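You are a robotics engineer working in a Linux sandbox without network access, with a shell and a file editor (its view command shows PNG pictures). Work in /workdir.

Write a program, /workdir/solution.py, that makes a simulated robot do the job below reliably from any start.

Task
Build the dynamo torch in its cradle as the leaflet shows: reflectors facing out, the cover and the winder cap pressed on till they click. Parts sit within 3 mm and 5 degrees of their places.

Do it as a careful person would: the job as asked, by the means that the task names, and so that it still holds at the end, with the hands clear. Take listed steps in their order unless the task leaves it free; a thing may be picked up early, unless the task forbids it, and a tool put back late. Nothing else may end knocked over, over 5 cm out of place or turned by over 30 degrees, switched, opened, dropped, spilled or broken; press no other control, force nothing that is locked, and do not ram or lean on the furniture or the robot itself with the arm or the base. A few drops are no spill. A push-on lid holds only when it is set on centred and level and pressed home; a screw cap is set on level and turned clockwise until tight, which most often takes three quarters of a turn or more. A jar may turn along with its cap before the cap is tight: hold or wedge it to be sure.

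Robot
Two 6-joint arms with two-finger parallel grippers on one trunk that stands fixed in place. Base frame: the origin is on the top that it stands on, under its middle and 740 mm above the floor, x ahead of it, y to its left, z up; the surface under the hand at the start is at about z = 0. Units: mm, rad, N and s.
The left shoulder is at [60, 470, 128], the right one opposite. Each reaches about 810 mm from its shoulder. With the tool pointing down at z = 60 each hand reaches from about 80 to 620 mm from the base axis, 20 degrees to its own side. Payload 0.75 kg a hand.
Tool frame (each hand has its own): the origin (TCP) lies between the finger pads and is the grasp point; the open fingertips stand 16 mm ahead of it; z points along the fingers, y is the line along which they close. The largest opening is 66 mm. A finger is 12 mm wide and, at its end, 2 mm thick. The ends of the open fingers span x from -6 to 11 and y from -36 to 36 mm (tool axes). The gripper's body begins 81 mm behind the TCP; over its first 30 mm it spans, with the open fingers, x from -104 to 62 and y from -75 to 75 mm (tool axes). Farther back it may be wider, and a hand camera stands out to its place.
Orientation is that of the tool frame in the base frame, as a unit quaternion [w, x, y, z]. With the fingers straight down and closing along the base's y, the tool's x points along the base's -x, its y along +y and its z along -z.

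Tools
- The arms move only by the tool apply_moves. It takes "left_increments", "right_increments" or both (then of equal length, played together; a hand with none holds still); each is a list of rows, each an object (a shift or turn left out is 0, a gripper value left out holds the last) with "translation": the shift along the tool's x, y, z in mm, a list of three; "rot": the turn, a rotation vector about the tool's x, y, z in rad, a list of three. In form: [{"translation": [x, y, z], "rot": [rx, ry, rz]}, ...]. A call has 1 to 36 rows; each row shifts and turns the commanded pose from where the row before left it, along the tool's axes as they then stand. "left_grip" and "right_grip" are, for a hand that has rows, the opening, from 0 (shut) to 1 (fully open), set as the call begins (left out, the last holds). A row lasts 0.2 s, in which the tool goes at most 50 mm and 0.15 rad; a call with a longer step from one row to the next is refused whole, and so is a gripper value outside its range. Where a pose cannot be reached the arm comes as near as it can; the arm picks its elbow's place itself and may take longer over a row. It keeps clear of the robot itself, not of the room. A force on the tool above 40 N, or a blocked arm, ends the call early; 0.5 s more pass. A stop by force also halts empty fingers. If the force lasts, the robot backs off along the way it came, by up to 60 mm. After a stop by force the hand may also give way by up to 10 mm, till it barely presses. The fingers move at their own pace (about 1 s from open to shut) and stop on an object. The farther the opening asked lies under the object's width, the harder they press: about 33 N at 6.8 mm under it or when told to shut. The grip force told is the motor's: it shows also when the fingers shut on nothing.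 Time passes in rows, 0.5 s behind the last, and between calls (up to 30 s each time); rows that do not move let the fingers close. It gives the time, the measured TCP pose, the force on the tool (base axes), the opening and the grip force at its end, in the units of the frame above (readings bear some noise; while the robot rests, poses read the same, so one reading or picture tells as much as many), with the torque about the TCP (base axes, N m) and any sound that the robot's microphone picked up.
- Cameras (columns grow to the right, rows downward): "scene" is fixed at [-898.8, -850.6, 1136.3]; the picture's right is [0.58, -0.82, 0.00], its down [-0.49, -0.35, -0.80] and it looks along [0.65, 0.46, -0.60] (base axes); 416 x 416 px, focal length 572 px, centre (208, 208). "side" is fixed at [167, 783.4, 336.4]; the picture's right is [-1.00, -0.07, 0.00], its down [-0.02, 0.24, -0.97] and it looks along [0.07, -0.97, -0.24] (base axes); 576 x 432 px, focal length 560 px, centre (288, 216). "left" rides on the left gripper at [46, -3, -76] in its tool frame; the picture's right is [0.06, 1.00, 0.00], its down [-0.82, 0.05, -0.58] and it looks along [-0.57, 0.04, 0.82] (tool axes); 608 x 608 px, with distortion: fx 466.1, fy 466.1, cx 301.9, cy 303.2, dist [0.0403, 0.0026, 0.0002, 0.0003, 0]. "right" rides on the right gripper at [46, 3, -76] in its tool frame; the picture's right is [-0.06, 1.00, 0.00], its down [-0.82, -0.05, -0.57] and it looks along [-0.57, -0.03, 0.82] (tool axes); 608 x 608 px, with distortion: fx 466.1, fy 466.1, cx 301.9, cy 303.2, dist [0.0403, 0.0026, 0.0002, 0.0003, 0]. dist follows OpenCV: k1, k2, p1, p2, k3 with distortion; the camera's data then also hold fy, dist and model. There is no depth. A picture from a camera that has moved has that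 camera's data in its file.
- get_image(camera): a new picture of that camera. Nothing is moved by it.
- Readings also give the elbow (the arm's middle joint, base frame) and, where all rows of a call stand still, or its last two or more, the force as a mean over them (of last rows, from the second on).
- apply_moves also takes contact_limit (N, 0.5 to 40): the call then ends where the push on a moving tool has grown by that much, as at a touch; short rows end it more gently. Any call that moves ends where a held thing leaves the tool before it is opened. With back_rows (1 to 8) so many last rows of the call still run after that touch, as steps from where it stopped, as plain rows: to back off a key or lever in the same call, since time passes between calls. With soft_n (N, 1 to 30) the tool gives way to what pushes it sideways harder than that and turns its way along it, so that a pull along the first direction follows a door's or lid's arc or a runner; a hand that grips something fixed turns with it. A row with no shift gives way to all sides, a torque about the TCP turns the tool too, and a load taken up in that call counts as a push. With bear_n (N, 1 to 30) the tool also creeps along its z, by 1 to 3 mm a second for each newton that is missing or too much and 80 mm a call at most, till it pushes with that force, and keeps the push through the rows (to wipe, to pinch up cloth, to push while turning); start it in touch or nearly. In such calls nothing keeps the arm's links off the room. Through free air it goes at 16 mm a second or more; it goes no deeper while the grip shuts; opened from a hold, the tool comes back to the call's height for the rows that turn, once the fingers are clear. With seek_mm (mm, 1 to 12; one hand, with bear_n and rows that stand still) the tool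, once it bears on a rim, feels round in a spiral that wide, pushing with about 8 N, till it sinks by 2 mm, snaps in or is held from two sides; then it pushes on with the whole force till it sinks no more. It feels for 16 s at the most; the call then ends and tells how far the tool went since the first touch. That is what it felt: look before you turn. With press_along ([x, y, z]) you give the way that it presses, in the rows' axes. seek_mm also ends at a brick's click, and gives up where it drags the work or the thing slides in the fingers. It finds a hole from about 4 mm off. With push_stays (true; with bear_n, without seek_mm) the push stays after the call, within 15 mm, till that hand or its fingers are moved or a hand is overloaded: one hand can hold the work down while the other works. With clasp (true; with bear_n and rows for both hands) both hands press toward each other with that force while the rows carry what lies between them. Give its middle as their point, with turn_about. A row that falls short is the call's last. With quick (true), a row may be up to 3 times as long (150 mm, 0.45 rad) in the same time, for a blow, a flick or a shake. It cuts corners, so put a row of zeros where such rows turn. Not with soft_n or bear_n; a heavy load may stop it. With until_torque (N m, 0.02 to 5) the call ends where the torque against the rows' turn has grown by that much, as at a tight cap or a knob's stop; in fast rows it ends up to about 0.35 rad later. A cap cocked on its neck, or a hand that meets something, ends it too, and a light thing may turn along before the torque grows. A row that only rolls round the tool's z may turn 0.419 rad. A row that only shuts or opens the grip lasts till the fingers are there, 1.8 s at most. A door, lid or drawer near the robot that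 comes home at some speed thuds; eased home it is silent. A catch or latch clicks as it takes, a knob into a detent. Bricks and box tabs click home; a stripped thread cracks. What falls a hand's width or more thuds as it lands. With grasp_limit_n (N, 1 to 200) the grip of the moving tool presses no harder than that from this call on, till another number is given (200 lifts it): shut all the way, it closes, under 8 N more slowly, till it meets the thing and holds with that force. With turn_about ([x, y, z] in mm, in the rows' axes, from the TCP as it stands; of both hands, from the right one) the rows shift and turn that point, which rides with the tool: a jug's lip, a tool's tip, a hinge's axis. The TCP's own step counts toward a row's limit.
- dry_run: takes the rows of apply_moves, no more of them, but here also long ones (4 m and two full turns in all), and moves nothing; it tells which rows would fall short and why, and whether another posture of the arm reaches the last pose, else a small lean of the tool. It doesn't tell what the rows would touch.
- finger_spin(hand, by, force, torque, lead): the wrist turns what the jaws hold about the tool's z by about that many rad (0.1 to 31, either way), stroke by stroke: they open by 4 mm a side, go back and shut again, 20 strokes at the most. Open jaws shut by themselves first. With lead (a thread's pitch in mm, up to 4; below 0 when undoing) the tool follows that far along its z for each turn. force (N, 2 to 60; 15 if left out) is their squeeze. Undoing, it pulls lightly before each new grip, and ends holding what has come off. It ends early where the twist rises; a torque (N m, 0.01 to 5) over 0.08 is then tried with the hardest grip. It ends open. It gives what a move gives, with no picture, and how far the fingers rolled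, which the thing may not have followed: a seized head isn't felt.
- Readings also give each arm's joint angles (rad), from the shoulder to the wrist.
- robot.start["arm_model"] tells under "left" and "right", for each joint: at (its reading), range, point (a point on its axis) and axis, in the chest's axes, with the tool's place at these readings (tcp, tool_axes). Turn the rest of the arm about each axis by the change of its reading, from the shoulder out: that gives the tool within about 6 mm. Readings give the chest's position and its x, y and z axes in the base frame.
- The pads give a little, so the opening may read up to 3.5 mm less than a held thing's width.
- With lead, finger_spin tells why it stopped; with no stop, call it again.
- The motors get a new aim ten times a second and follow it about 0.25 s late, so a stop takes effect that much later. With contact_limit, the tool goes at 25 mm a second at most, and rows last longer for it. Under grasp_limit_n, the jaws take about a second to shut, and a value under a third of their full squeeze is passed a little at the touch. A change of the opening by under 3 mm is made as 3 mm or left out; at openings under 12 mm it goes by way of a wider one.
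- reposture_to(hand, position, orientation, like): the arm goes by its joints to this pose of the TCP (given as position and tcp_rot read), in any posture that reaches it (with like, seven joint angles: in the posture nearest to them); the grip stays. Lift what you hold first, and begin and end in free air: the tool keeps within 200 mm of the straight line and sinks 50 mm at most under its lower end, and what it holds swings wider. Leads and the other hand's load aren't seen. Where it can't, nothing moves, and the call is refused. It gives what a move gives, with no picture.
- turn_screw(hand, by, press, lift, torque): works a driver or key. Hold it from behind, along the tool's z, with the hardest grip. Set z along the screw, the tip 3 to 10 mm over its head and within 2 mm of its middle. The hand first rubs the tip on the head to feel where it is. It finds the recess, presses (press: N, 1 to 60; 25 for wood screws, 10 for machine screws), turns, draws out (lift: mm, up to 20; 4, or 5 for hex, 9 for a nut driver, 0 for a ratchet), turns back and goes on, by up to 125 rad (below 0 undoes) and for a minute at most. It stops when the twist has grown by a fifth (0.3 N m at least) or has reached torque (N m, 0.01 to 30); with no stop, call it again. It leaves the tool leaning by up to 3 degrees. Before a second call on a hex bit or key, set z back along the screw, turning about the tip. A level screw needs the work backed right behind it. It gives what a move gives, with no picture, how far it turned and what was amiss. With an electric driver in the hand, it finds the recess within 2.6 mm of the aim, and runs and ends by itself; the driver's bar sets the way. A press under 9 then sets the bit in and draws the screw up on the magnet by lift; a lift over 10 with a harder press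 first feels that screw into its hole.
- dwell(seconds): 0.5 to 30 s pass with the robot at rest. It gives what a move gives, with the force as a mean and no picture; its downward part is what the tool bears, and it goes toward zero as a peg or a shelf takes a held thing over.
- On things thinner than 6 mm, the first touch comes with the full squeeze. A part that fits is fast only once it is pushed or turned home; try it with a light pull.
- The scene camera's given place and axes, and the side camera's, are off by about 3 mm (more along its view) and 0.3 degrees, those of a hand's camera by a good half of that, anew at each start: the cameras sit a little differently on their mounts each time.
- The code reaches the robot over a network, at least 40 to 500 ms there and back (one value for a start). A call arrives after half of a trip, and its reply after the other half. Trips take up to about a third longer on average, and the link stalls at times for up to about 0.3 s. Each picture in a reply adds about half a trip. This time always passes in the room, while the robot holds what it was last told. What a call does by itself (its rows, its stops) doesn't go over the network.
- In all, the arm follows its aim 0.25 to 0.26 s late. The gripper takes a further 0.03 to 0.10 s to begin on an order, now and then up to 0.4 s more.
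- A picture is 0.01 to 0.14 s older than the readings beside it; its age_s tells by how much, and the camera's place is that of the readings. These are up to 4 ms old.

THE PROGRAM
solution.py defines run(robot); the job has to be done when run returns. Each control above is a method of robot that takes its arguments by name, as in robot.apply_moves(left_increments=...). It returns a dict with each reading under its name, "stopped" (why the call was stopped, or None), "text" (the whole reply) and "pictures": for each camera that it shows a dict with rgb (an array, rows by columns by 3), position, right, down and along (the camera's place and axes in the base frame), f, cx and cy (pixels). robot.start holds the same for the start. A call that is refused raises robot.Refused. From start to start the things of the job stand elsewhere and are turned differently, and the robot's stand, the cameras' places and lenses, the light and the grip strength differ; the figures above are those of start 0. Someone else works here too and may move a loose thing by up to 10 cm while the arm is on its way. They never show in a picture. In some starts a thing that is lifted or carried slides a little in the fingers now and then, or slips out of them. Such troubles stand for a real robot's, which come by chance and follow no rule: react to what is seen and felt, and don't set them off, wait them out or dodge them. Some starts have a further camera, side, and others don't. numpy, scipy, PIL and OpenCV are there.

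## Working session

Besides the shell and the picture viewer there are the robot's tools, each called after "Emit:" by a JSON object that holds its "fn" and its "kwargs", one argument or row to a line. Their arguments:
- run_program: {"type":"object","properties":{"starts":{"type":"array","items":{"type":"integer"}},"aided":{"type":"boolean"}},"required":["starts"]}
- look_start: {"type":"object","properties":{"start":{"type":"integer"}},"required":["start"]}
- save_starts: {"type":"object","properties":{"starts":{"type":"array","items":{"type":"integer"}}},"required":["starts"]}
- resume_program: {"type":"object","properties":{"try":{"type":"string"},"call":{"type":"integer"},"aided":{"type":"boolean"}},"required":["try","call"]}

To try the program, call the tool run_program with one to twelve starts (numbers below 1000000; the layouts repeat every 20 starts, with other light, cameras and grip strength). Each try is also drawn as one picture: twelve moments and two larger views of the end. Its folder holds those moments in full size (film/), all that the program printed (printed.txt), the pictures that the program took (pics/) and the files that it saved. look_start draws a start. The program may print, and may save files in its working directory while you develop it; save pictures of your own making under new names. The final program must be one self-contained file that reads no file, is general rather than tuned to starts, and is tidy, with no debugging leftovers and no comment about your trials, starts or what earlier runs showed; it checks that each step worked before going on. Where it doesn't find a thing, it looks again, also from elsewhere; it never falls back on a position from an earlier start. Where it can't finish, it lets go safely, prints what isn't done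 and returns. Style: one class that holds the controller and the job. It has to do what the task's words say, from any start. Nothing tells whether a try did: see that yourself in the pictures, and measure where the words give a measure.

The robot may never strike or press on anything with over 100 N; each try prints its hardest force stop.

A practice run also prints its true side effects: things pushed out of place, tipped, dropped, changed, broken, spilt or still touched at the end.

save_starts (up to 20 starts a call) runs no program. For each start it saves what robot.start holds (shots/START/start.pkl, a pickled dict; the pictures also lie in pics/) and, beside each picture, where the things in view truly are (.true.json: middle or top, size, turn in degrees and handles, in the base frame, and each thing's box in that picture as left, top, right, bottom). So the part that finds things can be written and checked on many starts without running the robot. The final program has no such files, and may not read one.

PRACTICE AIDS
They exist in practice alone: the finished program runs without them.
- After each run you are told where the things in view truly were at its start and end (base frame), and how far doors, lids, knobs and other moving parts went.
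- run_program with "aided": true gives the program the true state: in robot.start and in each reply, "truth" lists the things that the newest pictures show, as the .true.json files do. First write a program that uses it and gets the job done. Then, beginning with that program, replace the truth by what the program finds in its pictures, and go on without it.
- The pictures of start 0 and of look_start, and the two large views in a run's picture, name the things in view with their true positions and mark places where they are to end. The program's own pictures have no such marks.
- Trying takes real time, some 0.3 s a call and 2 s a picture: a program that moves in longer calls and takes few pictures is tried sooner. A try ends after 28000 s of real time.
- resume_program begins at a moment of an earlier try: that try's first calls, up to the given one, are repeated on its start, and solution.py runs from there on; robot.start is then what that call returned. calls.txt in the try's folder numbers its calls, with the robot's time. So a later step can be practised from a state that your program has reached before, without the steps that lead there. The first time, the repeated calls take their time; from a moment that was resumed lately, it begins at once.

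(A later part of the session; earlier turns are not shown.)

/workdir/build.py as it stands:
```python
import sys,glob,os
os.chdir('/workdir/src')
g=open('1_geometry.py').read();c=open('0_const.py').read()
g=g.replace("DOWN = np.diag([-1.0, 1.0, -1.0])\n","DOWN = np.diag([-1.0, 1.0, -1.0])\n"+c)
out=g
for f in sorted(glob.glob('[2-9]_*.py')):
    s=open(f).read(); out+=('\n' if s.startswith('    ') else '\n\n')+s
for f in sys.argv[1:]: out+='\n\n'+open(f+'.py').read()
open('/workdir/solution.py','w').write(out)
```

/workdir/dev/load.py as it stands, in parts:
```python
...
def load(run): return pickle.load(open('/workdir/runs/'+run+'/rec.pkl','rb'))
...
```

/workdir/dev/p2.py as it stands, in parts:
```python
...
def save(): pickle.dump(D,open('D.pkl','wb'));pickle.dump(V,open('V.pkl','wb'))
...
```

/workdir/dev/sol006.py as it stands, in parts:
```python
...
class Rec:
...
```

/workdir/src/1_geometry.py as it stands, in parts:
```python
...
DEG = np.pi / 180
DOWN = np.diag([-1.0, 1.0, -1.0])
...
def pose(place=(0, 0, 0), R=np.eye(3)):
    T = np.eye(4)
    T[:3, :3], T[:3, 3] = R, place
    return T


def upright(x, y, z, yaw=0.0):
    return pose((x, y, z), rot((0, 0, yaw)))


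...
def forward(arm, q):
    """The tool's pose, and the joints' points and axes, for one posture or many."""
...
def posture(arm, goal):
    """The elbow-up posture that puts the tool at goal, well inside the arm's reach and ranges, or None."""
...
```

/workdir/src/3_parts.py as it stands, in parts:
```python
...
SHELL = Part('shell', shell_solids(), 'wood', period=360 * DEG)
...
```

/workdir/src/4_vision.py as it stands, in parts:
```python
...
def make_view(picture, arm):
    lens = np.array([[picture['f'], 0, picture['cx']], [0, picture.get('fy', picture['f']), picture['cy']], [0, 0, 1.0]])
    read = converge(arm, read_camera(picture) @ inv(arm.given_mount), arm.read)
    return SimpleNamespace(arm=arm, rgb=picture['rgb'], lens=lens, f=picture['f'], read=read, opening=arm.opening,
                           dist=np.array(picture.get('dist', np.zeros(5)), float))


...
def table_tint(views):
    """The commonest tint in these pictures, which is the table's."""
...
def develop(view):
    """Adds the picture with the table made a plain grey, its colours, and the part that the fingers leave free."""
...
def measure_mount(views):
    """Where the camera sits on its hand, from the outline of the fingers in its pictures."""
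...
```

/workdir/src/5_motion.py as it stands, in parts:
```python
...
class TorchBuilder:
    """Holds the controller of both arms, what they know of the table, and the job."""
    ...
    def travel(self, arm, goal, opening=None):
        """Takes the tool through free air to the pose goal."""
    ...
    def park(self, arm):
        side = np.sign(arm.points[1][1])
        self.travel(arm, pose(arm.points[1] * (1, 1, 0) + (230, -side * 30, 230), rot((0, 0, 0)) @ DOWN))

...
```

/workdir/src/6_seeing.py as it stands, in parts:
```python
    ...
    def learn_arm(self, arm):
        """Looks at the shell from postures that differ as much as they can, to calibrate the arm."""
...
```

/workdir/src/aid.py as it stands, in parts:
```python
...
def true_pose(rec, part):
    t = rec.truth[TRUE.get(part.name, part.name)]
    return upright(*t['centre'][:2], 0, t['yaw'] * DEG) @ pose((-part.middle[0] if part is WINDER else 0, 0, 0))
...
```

View /workdir/pics/t.png

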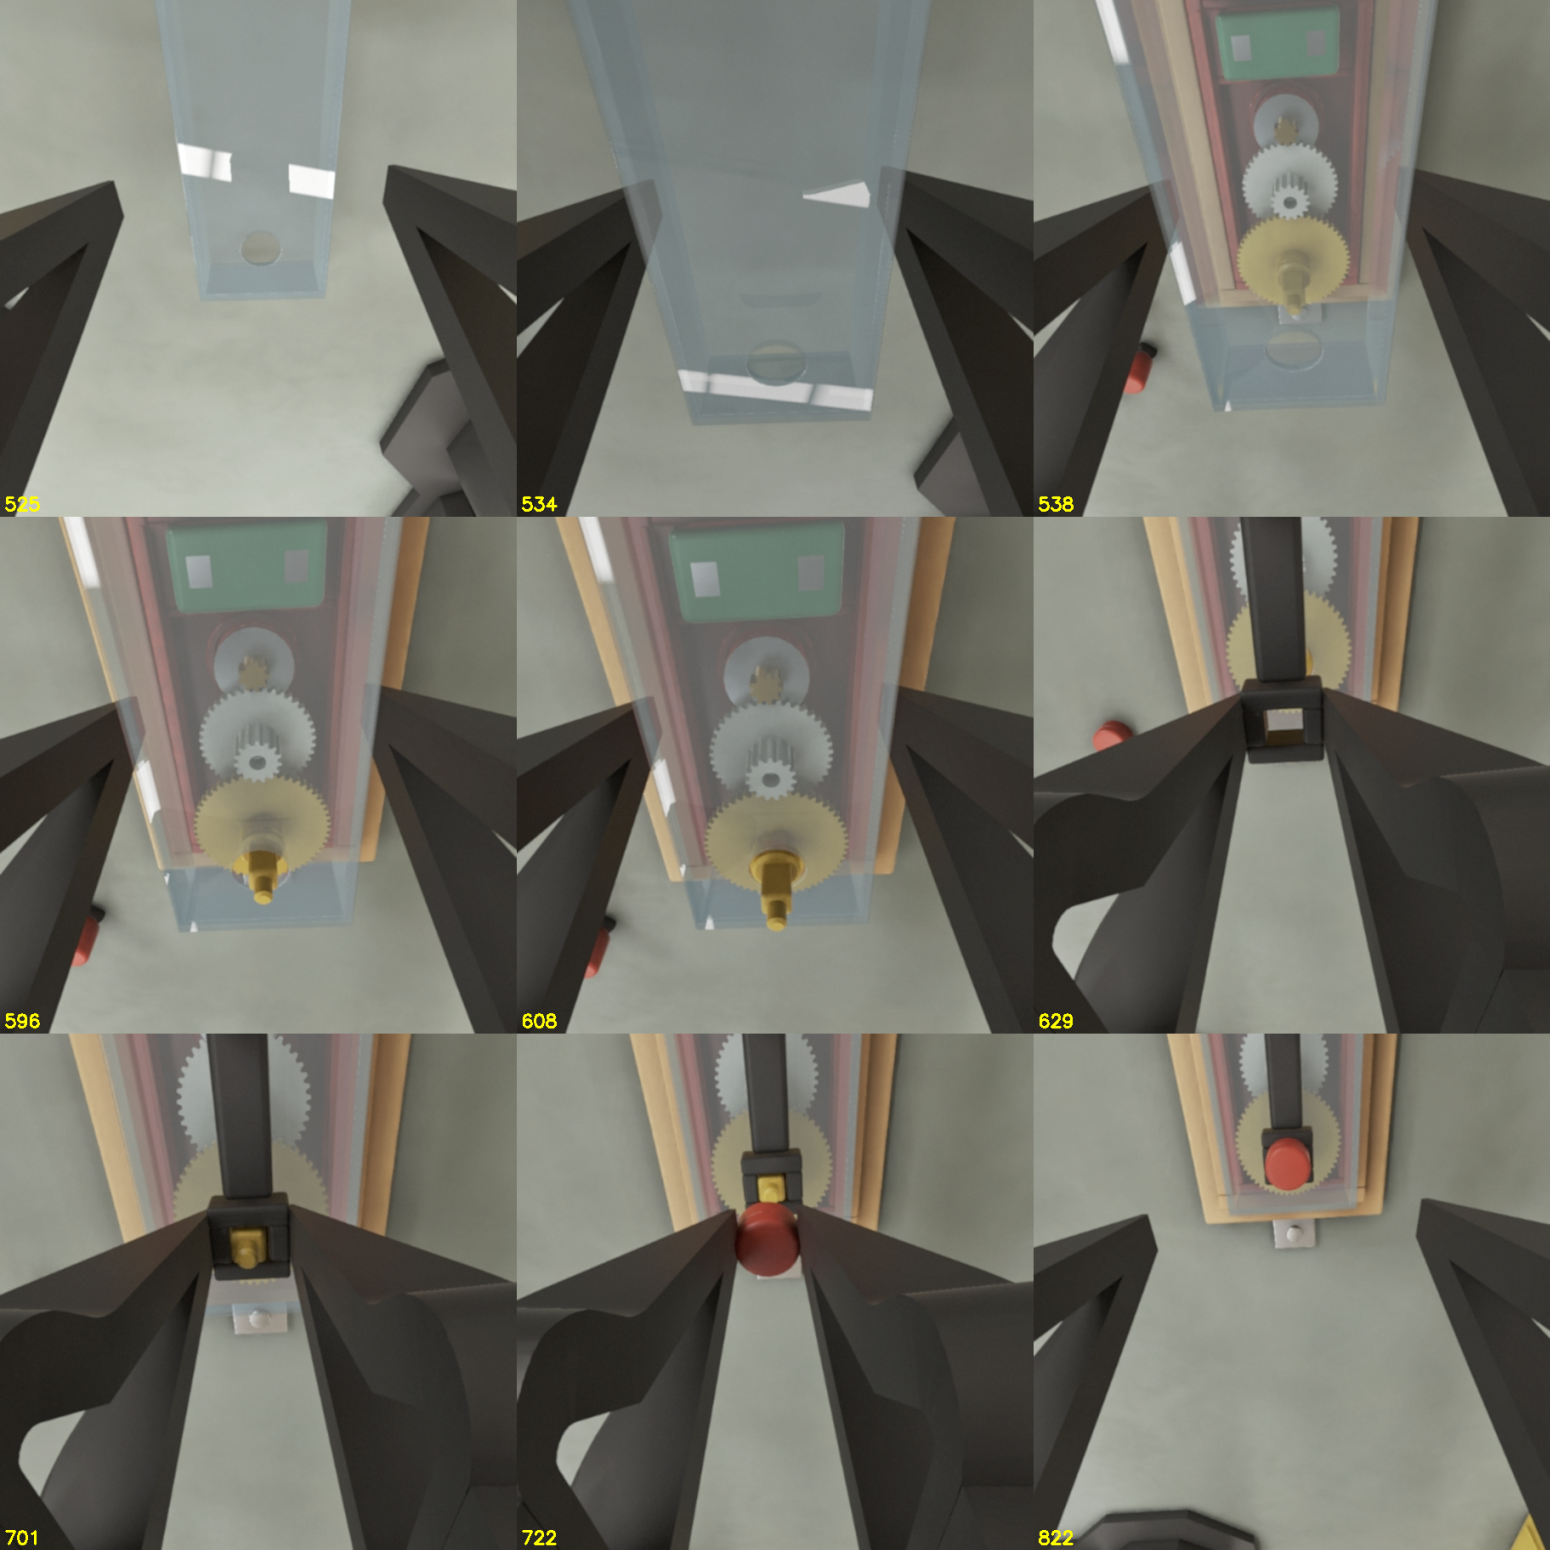

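```bash
cd /workdir && python3 - <<'EOF'
import pickle
d=pickle.load(open('runs/009_start1/rec.pkl','rb'))
r=d['calls'][605][2];print(r.keys());print(r['text'])
EOF
cat > src/x5.py <<'EOF'
def run(robot):
    rec = Rec(robot); b = TorchBuilder(rec); log = []
    def snap(arm, tag):
        v = make_view(rec.get_image(camera=arm.hand)['pictures'][arm.hand], arm); log.append((tag, arm.hand, len(rec.calls) - 1, arm.read.copy(), arm.opening)); return v
    try:
        for arm in b.arms[::-1]: b.park(arm)
        for arm, s in zip(b.arms, (1, -1)):
            q = posture(arm, pose((250, s * 220, 240), DOWN)); views = []
            for roll in np.arange(-3, 4) * 2 * np.pi / 7:
                q[5] = roll
                b.travel(arm, forward(arm, q)[0], 66); views.append(snap(arm, 'survey'))
            arm.tint = table_tint(views)
            arm.mount = arm.finger_mount = measure_mount([develop(v) for v in views[::2]])
            b.park(arm)
        t = rec.truth['leaflet']
        b.leaflet = upright(*t['centre'][:2], 0, t['yaw'] * DEG) @ pose((0, -96, 0))
        b.places[SHELL] = true_pose(rec, SHELL)
        b.look = lambda arm: develop(snap(arm, 'shell'))
        for arm in b.arms: b.learn_arm(arm); b.park(arm)
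    except Exception: traceback.print_exc()
    print('time', b.reply['time'], rec.n, [len(a.sightings) for a in b.arms], [(n, t['centre']) for n, t in rec.truth.items() if 'bin' in n]); rec.save(dict(log=log, truth=rec.truth, offsets=[a.offset for a in b.arms], mounts=[a.mount for a in b.arms], shell=b.places[SHELL]))
EOF
python3 build.py rec aid x5
```

```text
dict_keys(['stopped', 'text', 'time', 'left_position', 'left_tcp_rot', 'left_ft_force', 'left_wrist_torque', 'left_opening', 'left_grip_force', 'left_joint angles', 'left_elbow', 'right_position', 'right_tcp_rot', 'right_ft_force', 'right_wrist_torque', 'right_opening', 'right_grip_force', 'right_joint angles', 'right_elbow', "right joints allow a turn about the tool's z of", 'chest position', 'chest axes', 'heard', 'truth', 'pictures'])
time: 722.4
left_position: [279.0, 441.5, 229.3]
left_tcp_rot: [-0.026, -0.034, 0.999, -0.012]
left_ft_force: [4.9, -1.0, 1.9]
left_wrist_torque: [-0.08, -0.07, -0.09]
left_opening: 65.9
left_grip_force: 0.1
left_joint angles: [0.101, -0.426, 0.0, 1.986, 0.031, 1.628, 0.169]
left_elbow: [-9.0, 477.1, 426.0]
right_position: [231.9, 39.6, 53.3]
right_tcp_rot: [-0.013, 0.714, 0.7, 0.011]
right_ft_force: [2.8, 8.9, 22.4]
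right_wrist_torque: [-0.21, -0.08, -0.01]
right_opening: 55.0
right_grip_force: 32.9
right_joint angles: [1.241, 0.702, 0.0, 1.093, 0.014, 1.318, 2.827]
right_elbow: [138.2, -244.0, 319.1]
right joints allow a turn about the tool's z of: [0.175, -5.76]
chest position: [-0.0, 0.0, 128.0]
chest axes: [[1.0, 0.0, 0.0002], [0.0, 1.0, 0.0], [-0.0002, 0.0, 1.0]]
heard: snap
```

Emit:
{"fn": "run_program", "kwargs": {
  "starts": [20,23,24,25,28,29,30,32,33,35,36,37],
  "aided": true
}}

```text
start 20: the program ran to its end; ended at 187 s after 89 calls; force stops 0; side effects: none; picture: runs/010_start20/film.png
truly, at the start (base frame, mm): reflector block middle [156.0, -56.0, 13.0], turned 57.0 degrees; cell pack middle [148.0, 153.0, 11.0], turned -131.0 degrees; dynamo middle [217.0, 82.0, 9.0], turned -51.0 degrees; small gear middle [369.0, -18.0, 7.0], turned -53.0 degrees; drive gear middle [343.0, -113.0, 15.0], turned -167.0 degrees; torch winder middle [60.0, -270.0, 13.0], turned 55.0 degrees; torch cover middle [279.0, -331.0, 13.0], turned -87.0 degrees; winder cap middle [158.0, 12.0, 6.0], turned 164.0 degrees; torch shell middle [256.0, -50.0, 29.0], turned -103.0 degrees; leaflet middle [533.0, -12.0, 133.0], turned -108.0 degrees
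truly, at the end (base frame, mm): reflector block middle [156.0, -56.0, 13.0], turned 57.0 degrees; cell pack middle [148.0, 153.0, 11.0], turned -131.0 degrees; dynamo middle [217.0, 82.0, 9.0], turned -51.0 degrees; small gear middle [369.0, -18.0, 7.0], turned -53.0 degrees; drive gear middle [343.0, -113.0, 15.0], turned -167.0 degrees; torch winder middle [60.0, -270.0, 13.0], turned 55.0 degrees; torch cover middle [279.0, -331.0, 13.0], turned -87.0 degrees; winder cap middle [158.0, 12.0, 6.0], turned 164.0 degrees; parts bin middle [421.0, -641.0, 63.0], turned -13.0 degrees; insulating tape middle [657.0, 413.0, 10.0], turned -103.0 degrees; torch shell middle [256.0, -50.0, 29.0], turned -103.0 degrees
time 186.7 89 [5, 5] [('parts bin', [421.0, -641.0, 63.0])]

start 23: the program ran to its end; ended at 159 s after 85 calls; force stops 0; side effects: none; picture: runs/010_start23/film.png
truly, at the start (base frame, mm): reflector block middle [402.0, 59.0, 13.0], turned -18.0 degrees; cell pack middle [255.0, 375.0, 11.0], turned -139.0 degrees; dynamo middle [237.0, 320.0, 9.0], turned -154.0 degrees; small gear middle [402.0, 122.0, 7.0], turned 109.0 degrees; drive gear middle [142.0, -65.0, 15.0], turned 46.0 degrees; torch winder middle [314.0, -163.0, 13.0], turned 79.0 degrees; torch cover middle [143.0, 59.0, 13.0], turned 51.0 degrees; winder cap middle [174.0, 215.0, 6.0], turned 75.0 degrees; torch shell middle [285.0, 77.0, 29.0], turned -94.0 degrees; leaflet middle [568.0, 166.0, 133.0], turned -95.0 degrees; insulating tape middle [615.0, 593.0, 10.0], turned -94.0 degrees
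truly, at the end (base frame, mm): reflector block middle [402.0, 59.0, 13.0], turned -18.0 degrees; cell pack middle [255.0, 375.0, 11.0], turned -139.0 degrees; dynamo middle [237.0, 320.0, 9.0], turned -154.0 degrees; small gear middle [402.0, 122.0, 7.0], turned 109.0 degrees; drive gear middle [142.0, -65.0, 15.0], turned 46.0 degrees; torch winder middle [314.0, -163.0, 13.0], turned 79.0 degrees; torch cover middle [143.0, 59.0, 13.0], turned 51.0 degrees; winder cap middle [174.0, 215.0, 6.0], turned 75.0 degrees; parts bin middle [532.0, -484.0, 63.0], turned -4.0 degrees; leaflet middle [568.0, 166.0, 133.0], turned -95.0 degrees; insulating tape middle [615.0, 593.0, 10.0], turned -94.0 degrees; torch shell middle [285.0, 77.0, 29.0], turned -94.0 degrees
time 159.3 85 [5, 5] [('parts bin', [532.0, -484.0, 63.0])]

start 24: the program ran to its end; ended at 156 s after 89 calls; force stops 0; side effects: none; picture: runs/010_start24/film.png
truly, at the start (base frame, mm): reflector block middle [448.0, -88.0, 13.0], turned -79.0 degrees; cell pack middle [427.0, -10.0, 11.0], turned 11.0 degrees; dynamo middle [119.0, 85.0, 9.0], turned 120.0 degrees; small gear middle [215.0, 115.0, 7.0], turned -91.0 degrees; drive gear middle [396.0, 117.0, 15.0], turned -66.0 degrees; torch winder middle [214.0, -298.0, 13.0], turned -172.0 degrees; torch cover middle [518.0, -296.0, 13.0], turned 2.0 degrees; winder cap middle [467.0, -14.0, 6.0], turned -62.0 degrees; torch shell middle [353.0, -42.0, 29.0], turned -93.0 degrees; leaflet middle [627.0, -9.0, 133.0], turned -96.0 degrees
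truly, at the end (base frame, mm): reflector block middle [448.0, -88.0, 13.0], turned -79.0 degrees; cell pack middle [427.0, -10.0, 11.0], turned 11.0 degrees; dynamo middle [119.0, 85.0, 9.0], turned 120.0 degrees; small gear middle [215.0, 115.0, 7.0], turned -91.0 degrees; drive gear middle [396.0, 117.0, 15.0], turned -66.0 degrees; torch winder middle [214.0, -298.0, 13.0], turned -172.0 degrees; torch cover middle [518.0, -296.0, 13.0], turned 2.0 degrees; winder cap middle [467.0, -14.0, 6.0], turned -62.0 degrees; parts bin middle [617.0, -595.0, 63.0], turned -3.0 degrees
time 156.0 89 [5, 5] [('parts bin', [617.0, -595.0, 63.0])]

start 25: the program ran to its end; ended at 177 s after 88 calls; force stops 0; side effects: none; picture: runs/010_start25/film.png
truly, at the start (base frame, mm): reflector block middle [287.0, 344.0, 13.0], turned 123.0 degrees; cell pack middle [351.0, 244.0, 11.0], turned -130.0 degrees; dynamo middle [470.0, 77.0, 9.0], turned 50.0 degrees; small gear middle [192.0, 92.0, 7.0], turned -104.0 degrees; drive gear middle [459.0, 170.0, 15.0], turned -97.0 degrees; torch winder middle [492.0, -86.0, 13.0], turned -127.0 degrees; torch cover middle [495.0, -268.0, 13.0], turned 165.0 degrees; winder cap middle [392.0, -73.0, 6.0], turned 174.0 degrees; torch shell middle [360.0, 63.0, 29.0], turned -80.0 degrees; leaflet middle [636.0, 160.0, 133.0], turned -78.0 degrees
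truly, at the end (base frame, mm): reflector block middle [287.0, 344.0, 13.0], turned 123.0 degrees; cell pack middle [351.0, 244.0, 11.0], turned -130.0 degrees; dynamo middle [470.0, 77.0, 9.0], turned 50.0 degrees; small gear middle [192.0, 92.0, 7.0], turned -104.0 degrees; drive gear middle [459.0, 170.0, 15.0], turned -97.0 degrees; torch winder middle [492.0, -86.0, 13.0], turned -127.0 degrees; torch cover middle [495.0, -268.0, 13.0], turned 165.0 degrees; winder cap middle [392.0, -73.0, 6.0], turned 174.0 degrees; torch shell middle [360.0, 63.0, 29.0], turned -80.0 degrees
time 177.0 88 [5, 5] []

start 28: the program ran to its end; ended at 174 s after 88 calls; force stops 0; side effects: none; picture: runs/010_start28/film.png
truly, at the start (base frame, mm): reflector block middle [147.0, -56.0, 13.0], turned -161.0 degrees; cell pack middle [342.0, 193.0, 11.0], turned 179.0 degrees; dynamo middle [117.0, 230.0, 9.0], turned -149.0 degrees; small gear middle [361.0, 128.0, 7.0], turned -77.0 degrees; drive gear middle [122.0, 29.0, 15.0], turned -75.0 degrees; torch winder middle [371.0, 53.0, 13.0], turned -85.0 degrees; torch cover middle [240.0, -228.0, 13.0], turned -154.0 degrees; winder cap middle [231.0, 237.0, 6.0], turned -69.0 degrees; leaflet middle [533.0, 7.0, 133.0], turned -78.0 degrees; torch shell middle [256.0, 89.0, 29.0], turned -82.0 degrees; parts bin middle [616.0, -407.0, 63.0], turned 8.0 degrees
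truly, at the end (base frame, mm): reflector block middle [147.0, -56.0, 13.0], turned -161.0 degrees; cell pack middle [342.0, 193.0, 11.0], turned 179.0 degrees; dynamo middle [117.0, 230.0, 9.0], turned -149.0 degrees; small gear middle [361.0, 128.0, 7.0], turned -77.0 degrees; drive gear middle [122.0, 29.0, 15.0], turned -75.0 degrees; torch winder middle [371.0, 53.0, 13.0], turned -85.0 degrees; torch cover middle [240.0, -228.0, 13.0], turned -154.0 degrees; winder cap middle [231.0, 237.0, 6.0], turned -69.0 degrees; insulating tape middle [472.0, 663.0, 10.0], turned -82.0 degrees; parts bin middle [616.0, -407.0, 63.0], turned 8.0 degrees; torch shell middle [256.0, 89.0, 29.0], turned -82.0 degrees
time 173.4 88 [5, 5] [('parts bin', [616.0, -407.0, 63.0])]

start 29: the program ran to its end; ended at 142 s after 85 calls; force stops 0; side effects: none; picture: runs/010_start29/film.png
truly, at the start (base frame, mm): reflector block middle [129.0, 96.0, 13.0], turned 4.0 degrees; cell pack middle [229.0, 365.0, 11.0], turned -52.0 degrees; dynamo middle [352.0, 310.0, 9.0], turned 72.0 degrees; small gear middle [434.0, 325.0, 7.0], turned 12.0 degrees; drive gear middle [145.0, -159.0, 15.0], turned -66.0 degrees; torch winder middle [220.0, 83.0, 13.0], turned 82.0 degrees; torch cover middle [462.0, -277.0, 13.0], turned 20.0 degrees; winder cap middle [365.0, -164.0, 6.0], turned -172.0 degrees; torch shell middle [348.0, 13.0, 29.0], turned -84.0 degrees; leaflet middle [533.0, 38.0, 133.0], turned -82.0 degrees
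truly, at the end (base frame, mm): reflector block middle [129.0, 96.0, 13.0], turned 4.0 degrees; cell pack middle [229.0, 365.0, 11.0], turned -52.0 degrees; dynamo middle [352.0, 310.0, 9.0], turned 72.0 degrees; small gear middle [434.0, 325.0, 7.0], turned 12.0 degrees; drive gear middle [145.0, -159.0, 15.0], turned -66.0 degrees; torch winder middle [220.0, 83.0, 13.0], turned 82.0 degrees; torch cover middle [462.0, -277.0, 13.0], turned 20.0 degrees; winder cap middle [365.0, -164.0, 6.0], turned -172.0 degrees; parts bin middle [691.0, -495.0, 63.0], turned 6.0 degrees
time 142.5 85 [5, 5] [('parts bin', [691.0, -495.0, 63.0])]

start 30: the program ran to its end; ended at 146 s after 85 calls; force stops 0; side effects: none; picture: runs/010_start30/film.png
truly, at the start (base frame, mm): reflector block middle [480.0, 44.0, 13.0], turned -47.0 degrees; cell pack middle [198.0, 119.0, 11.0], turned -102.0 degrees; dynamo middle [493.0, -45.0, 9.0], turned -133.0 degrees; small gear middle [304.0, 429.0, 7.0], turned 27.0 degrees; drive gear middle [151.0, -142.0, 15.0], turned -37.0 degrees; torch winder middle [438.0, -232.0, 13.0], turned 79.0 degrees; torch cover middle [338.0, -139.0, 13.0], turned 120.0 degrees; winder cap middle [218.0, 63.0, 6.0], turned 35.0 degrees; torch shell middle [368.0, 70.0, 29.0], turned -93.0 degrees; leaflet middle [644.0, 68.0, 133.0], turned -89.0 degrees; parts bin middle [627.0, -486.0, 63.0], turned -3.0 degrees
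truly, at the end (base frame, mm): reflector block middle [480.0, 44.0, 13.0], turned -47.0 degrees; cell pack middle [198.0, 119.0, 11.0], turned -102.0 degrees; dynamo middle [493.0, -45.0, 9.0], turned -133.0 degrees; small gear middle [304.0, 429.0, 7.0], turned 27.0 degrees; drive gear middle [151.0, -142.0, 15.0], turned -37.0 degrees; torch winder middle [438.0, -232.0, 13.0], turned 79.0 degrees; torch cover middle [338.0, -139.0, 13.0], turned 120.0 degrees; winder cap middle [218.0, 63.0, 6.0], turned 35.0 degrees; parts bin middle [627.0, -486.0, 63.0], turned -3.0 degrees; torch shell middle [368.0, 70.0, 29.0], turned -93.0 degrees
time 145.7 85 [5, 5] [('parts bin', [627.0, -486.0, 63.0])]

start 32: the program ran to its end; ended at 186 s after 86 calls; force stops 0; side effects: none; picture: runs/010_start32/film.png
truly, at the start (base frame, mm): reflector block middle [256.0, 235.0, 13.0], turned -3.0 degrees; cell pack middle [61.0, 168.0, 11.0], turned -140.0 degrees; dynamo middle [334.0, 191.0, 9.0], turned 10.0 degrees; small gear middle [295.0, 414.0, 7.0], turned 40.0 degrees; drive gear middle [163.0, -65.0, 15.0], turned 129.0 degrees; torch winder middle [68.0, -252.0, 13.0], turned -139.0 degrees; torch cover middle [330.0, -233.0, 13.0], turned 78.0 degrees; winder cap middle [201.0, -156.0, 6.0], turned 23.0 degrees; leaflet middle [471.0, 259.0, 133.0], turned -86.0 degrees; torch shell middle [214.0, 100.0, 29.0], turned -83.0 degrees
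truly, at the end (base frame, mm): reflector block middle [256.0, 235.0, 13.0], turned -3.0 degrees; cell pack middle [61.0, 168.0, 11.0], turned -140.0 degrees; dynamo middle [334.0, 191.0, 9.0], turned 10.0 degrees; small gear middle [295.0, 414.0, 7.0], turned 40.0 degrees; drive gear middle [163.0, -65.0, 15.0], turned 129.0 degrees; torch winder middle [68.0, -252.0, 13.0], turned -139.0 degrees; torch cover middle [330.0, -233.0, 13.0], turned 78.0 degrees; winder cap middle [201.0, -156.0, 6.0], turned 23.0 degrees; leaflet middle [471.0, 259.0, 133.0], turned -86.0 degrees; parts bin middle [568.0, -400.0, 63.0], turned 7.0 degrees; insulating tape middle [436.0, 672.0, 10.0], turned -83.0 degrees; torch shell middle [214.0, 100.0, 29.0], turned -83.0 degrees
time 185.7 86 [5, 5] [('parts bin', [568.0, -400.0, 63.0])]

start 33: the program ran to its end; ended at 164 s after 88 calls; force stops 0; side effects: none; picture: runs/010_start33/film.png
truly, at the start (base frame, mm): reflector block middle [171.0, 377.0, 13.0], turned 6.0 degrees; cell pack middle [126.0, 98.0, 11.0], turned 154.0 degrees; dynamo middle [-3.0, 168.0, 9.0], turned -162.0 degrees; small gear middle [149.0, 22.0, 7.0], turned -45.0 degrees; drive gear middle [341.0, 15.0, 15.0], turned -9.0 degrees; torch winder middle [118.0, -89.0, 13.0], turned -168.0 degrees; torch cover middle [314.0, -212.0, 13.0], turned -110.0 degrees; winder cap middle [308.0, 116.0, 6.0], turned -127.0 degrees; torch shell middle [251.0, -12.0, 29.0], turned -79.0 degrees; leaflet middle [530.0, 23.0, 133.0], turned -77.0 degrees; insulating tape middle [433.0, 574.0, 10.0], turned -79.0 degrees
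truly, at the end (base frame, mm): reflector block middle [171.0, 377.0, 13.0], turned 6.0 degrees; cell pack middle [126.0, 98.0, 11.0], turned 154.0 degrees; dynamo middle [-3.0, 168.0, 9.0], turned -162.0 degrees; small gear middle [149.0, 22.0, 7.0], turned -45.0 degrees; drive gear middle [341.0, 15.0, 15.0], turned -9.0 degrees; torch winder middle [118.0, -89.0, 13.0], turned -168.0 degrees; torch cover middle [314.0, -212.0, 13.0], turned -110.0 degrees; winder cap middle [308.0, 116.0, 6.0], turned -127.0 degrees; insulating tape middle [433.0, 574.0, 10.0], turned -79.0 degrees; parts bin middle [639.0, -487.0, 63.0], turned 11.0 degrees
time 163.6 88 [5, 5] [('parts bin', [639.0, -487.0, 63.0])]

start 35: the program ran to its end; ended at 131 s after 85 calls; force stops 0; side effects: none; picture: runs/010_start35/film.png
truly, at the start (base frame, mm): reflector block middle [370.0, -183.0, 13.0], turned 49.0 degrees; cell pack middle [326.0, 123.0, 11.0], turned 154.0 degrees; dynamo middle [207.0, -6.0, 9.0], turned -148.0 degrees; small gear middle [130.0, -96.0, 7.0], turned 25.0 degrees; drive gear middle [330.0, -241.0, 15.0], turned 166.0 degrees; torch winder middle [276.0, -324.0, 13.0], turned 52.0 degrees; torch cover middle [152.0, -226.0, 13.0], turned 95.0 degrees; winder cap middle [421.0, -203.0, 6.0], turned -98.0 degrees; insulating tape middle [660.0, 323.0, 10.0], turned -101.0 degrees; torch shell middle [274.0, -153.0, 29.0], turned -101.0 degrees; leaflet middle [563.0, -183.0, 133.0], turned -99.0 degrees
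truly, at the end (base frame, mm): reflector block middle [370.0, -183.0, 13.0], turned 49.0 degrees; cell pack middle [326.0, 123.0, 11.0], turned 154.0 degrees; dynamo middle [207.0, -6.0, 9.0], turned -148.0 degrees; small gear middle [130.0, -96.0, 7.0], turned 25.0 degrees; drive gear middle [330.0, -241.0, 15.0], turned 166.0 degrees; torch winder middle [276.0, -324.0, 13.0], turned 52.0 degrees; torch cover middle [152.0, -226.0, 13.0], turned 95.0 degrees; winder cap middle [421.0, -203.0, 6.0], turned -98.0 degrees; torch shell middle [274.0, -153.0, 29.0], turned -101.0 degrees; parts bin middle [458.0, -738.0, 63.0], turned -11.0 degrees; leaflet middle [563.0, -183.0, 133.0], turned -99.0 degrees; insulating tape middle [660.0, 323.0, 10.0], turned -101.0 degrees
time 130.8 85 [5, 5] [('parts bin', [458.0, -738.0, 63.0])]

start 36: the program ran to its end; ended at 139 s after 85 calls; force stops 0; side effects: none; picture: runs/010_start36/film.png
truly, at the start (base frame, mm): reflector block middle [422.0, 30.0, 13.0], turned -67.0 degrees; cell pack middle [119.0, 349.0, 11.0], turned -2.0 degrees; dynamo middle [151.0, 141.0, 9.0], turned 110.0 degrees; small gear middle [460.0, 414.0, 7.0], turned 159.0 degrees; drive gear middle [260.0, 293.0, 15.0], turned 110.0 degrees; torch winder middle [266.0, -106.0, 13.0], turned -11.0 degrees; torch cover middle [377.0, -144.0, 13.0], turned -75.0 degrees; winder cap middle [398.0, -20.0, 6.0], turned -36.0 degrees; torch shell middle [331.0, 116.0, 29.0], turned -80.0 degrees; leaflet middle [609.0, 152.0, 133.0], turned -82.0 degrees
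truly, at the end (base frame, mm): reflector block middle [422.0, 30.0, 13.0], turned -67.0 degrees; cell pack middle [119.0, 349.0, 11.0], turned -2.0 degrees; dynamo middle [151.0, 141.0, 9.0], turned 110.0 degrees; small gear middle [460.0, 414.0, 7.0], turned 159.0 degrees; drive gear middle [260.0, 293.0, 15.0], turned 110.0 degrees; torch winder middle [266.0, -106.0, 13.0], turned -11.0 degrees; torch cover middle [377.0, -144.0, 13.0], turned -75.0 degrees; winder cap middle [398.0, -20.0, 6.0], turned -36.0 degrees; torch shell middle [331.0, 116.0, 29.0], turned -80.0 degrees; leaflet middle [609.0, 152.0, 133.0], turned -82.0 degrees
time 139.4 85 [5, 5] []

start 37: the program ran to its end; ended at 181 s after 86 calls; force stops 0; side effects: none; picture: runs/010_start37/film.png
truly, at the start (base frame, mm): reflector block middle [94.0, 244.0, 13.0], turned -86.0 degrees; cell pack middle [56.0, 114.0, 11.0], turned -123.0 degrees; dynamo middle [146.0, 335.0, 9.0], turned 84.0 degrees; small gear middle [299.0, 300.0, 7.0], turned 141.0 degrees; drive gear middle [111.0, 174.0, 15.0], turned -22.0 degrees; torch winder middle [90.0, -102.0, 13.0], turned 53.0 degrees; torch cover middle [317.0, -141.0, 13.0], turned 86.0 degrees; winder cap middle [66.0, 48.0, 6.0], turned 90.0 degrees; parts bin middle [638.0, -362.0, 63.0], turned 13.0 degrees; leaflet middle [482.0, 188.0, 133.0], turned -79.0 degrees; torch shell middle [235.0, 100.0, 29.0], turned -77.0 degrees
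truly, at the end (base frame, mm): reflector block middle [94.0, 244.0, 13.0], turned -86.0 degrees; cell pack middle [56.0, 114.0, 11.0], turned -123.0 degrees; dynamo middle [146.0, 335.0, 9.0], turned 84.0 degrees; small gear middle [299.0, 300.0, 7.0], turned 141.0 degrees; drive gear middle [111.0, 174.0, 15.0], turned -22.0 degrees; torch winder middle [90.0, -102.0, 13.0], turned 53.0 degrees; torch cover middle [317.0, -141.0, 13.0], turned 86.0 degrees; winder cap middle [66.0, 48.0, 6.0], turned 90.0 degrees; leaflet middle [482.0, 188.0, 133.0], turned -79.0 degrees; parts bin middle [638.0, -362.0, 63.0], turned 13.0 degrees; torch shell middle [235.0, 100.0, 29.0], turned -77.0 degrees
time 180.5 86 [5, 5] [('parts bin', [638.0, -362.0, 63.0])]
```

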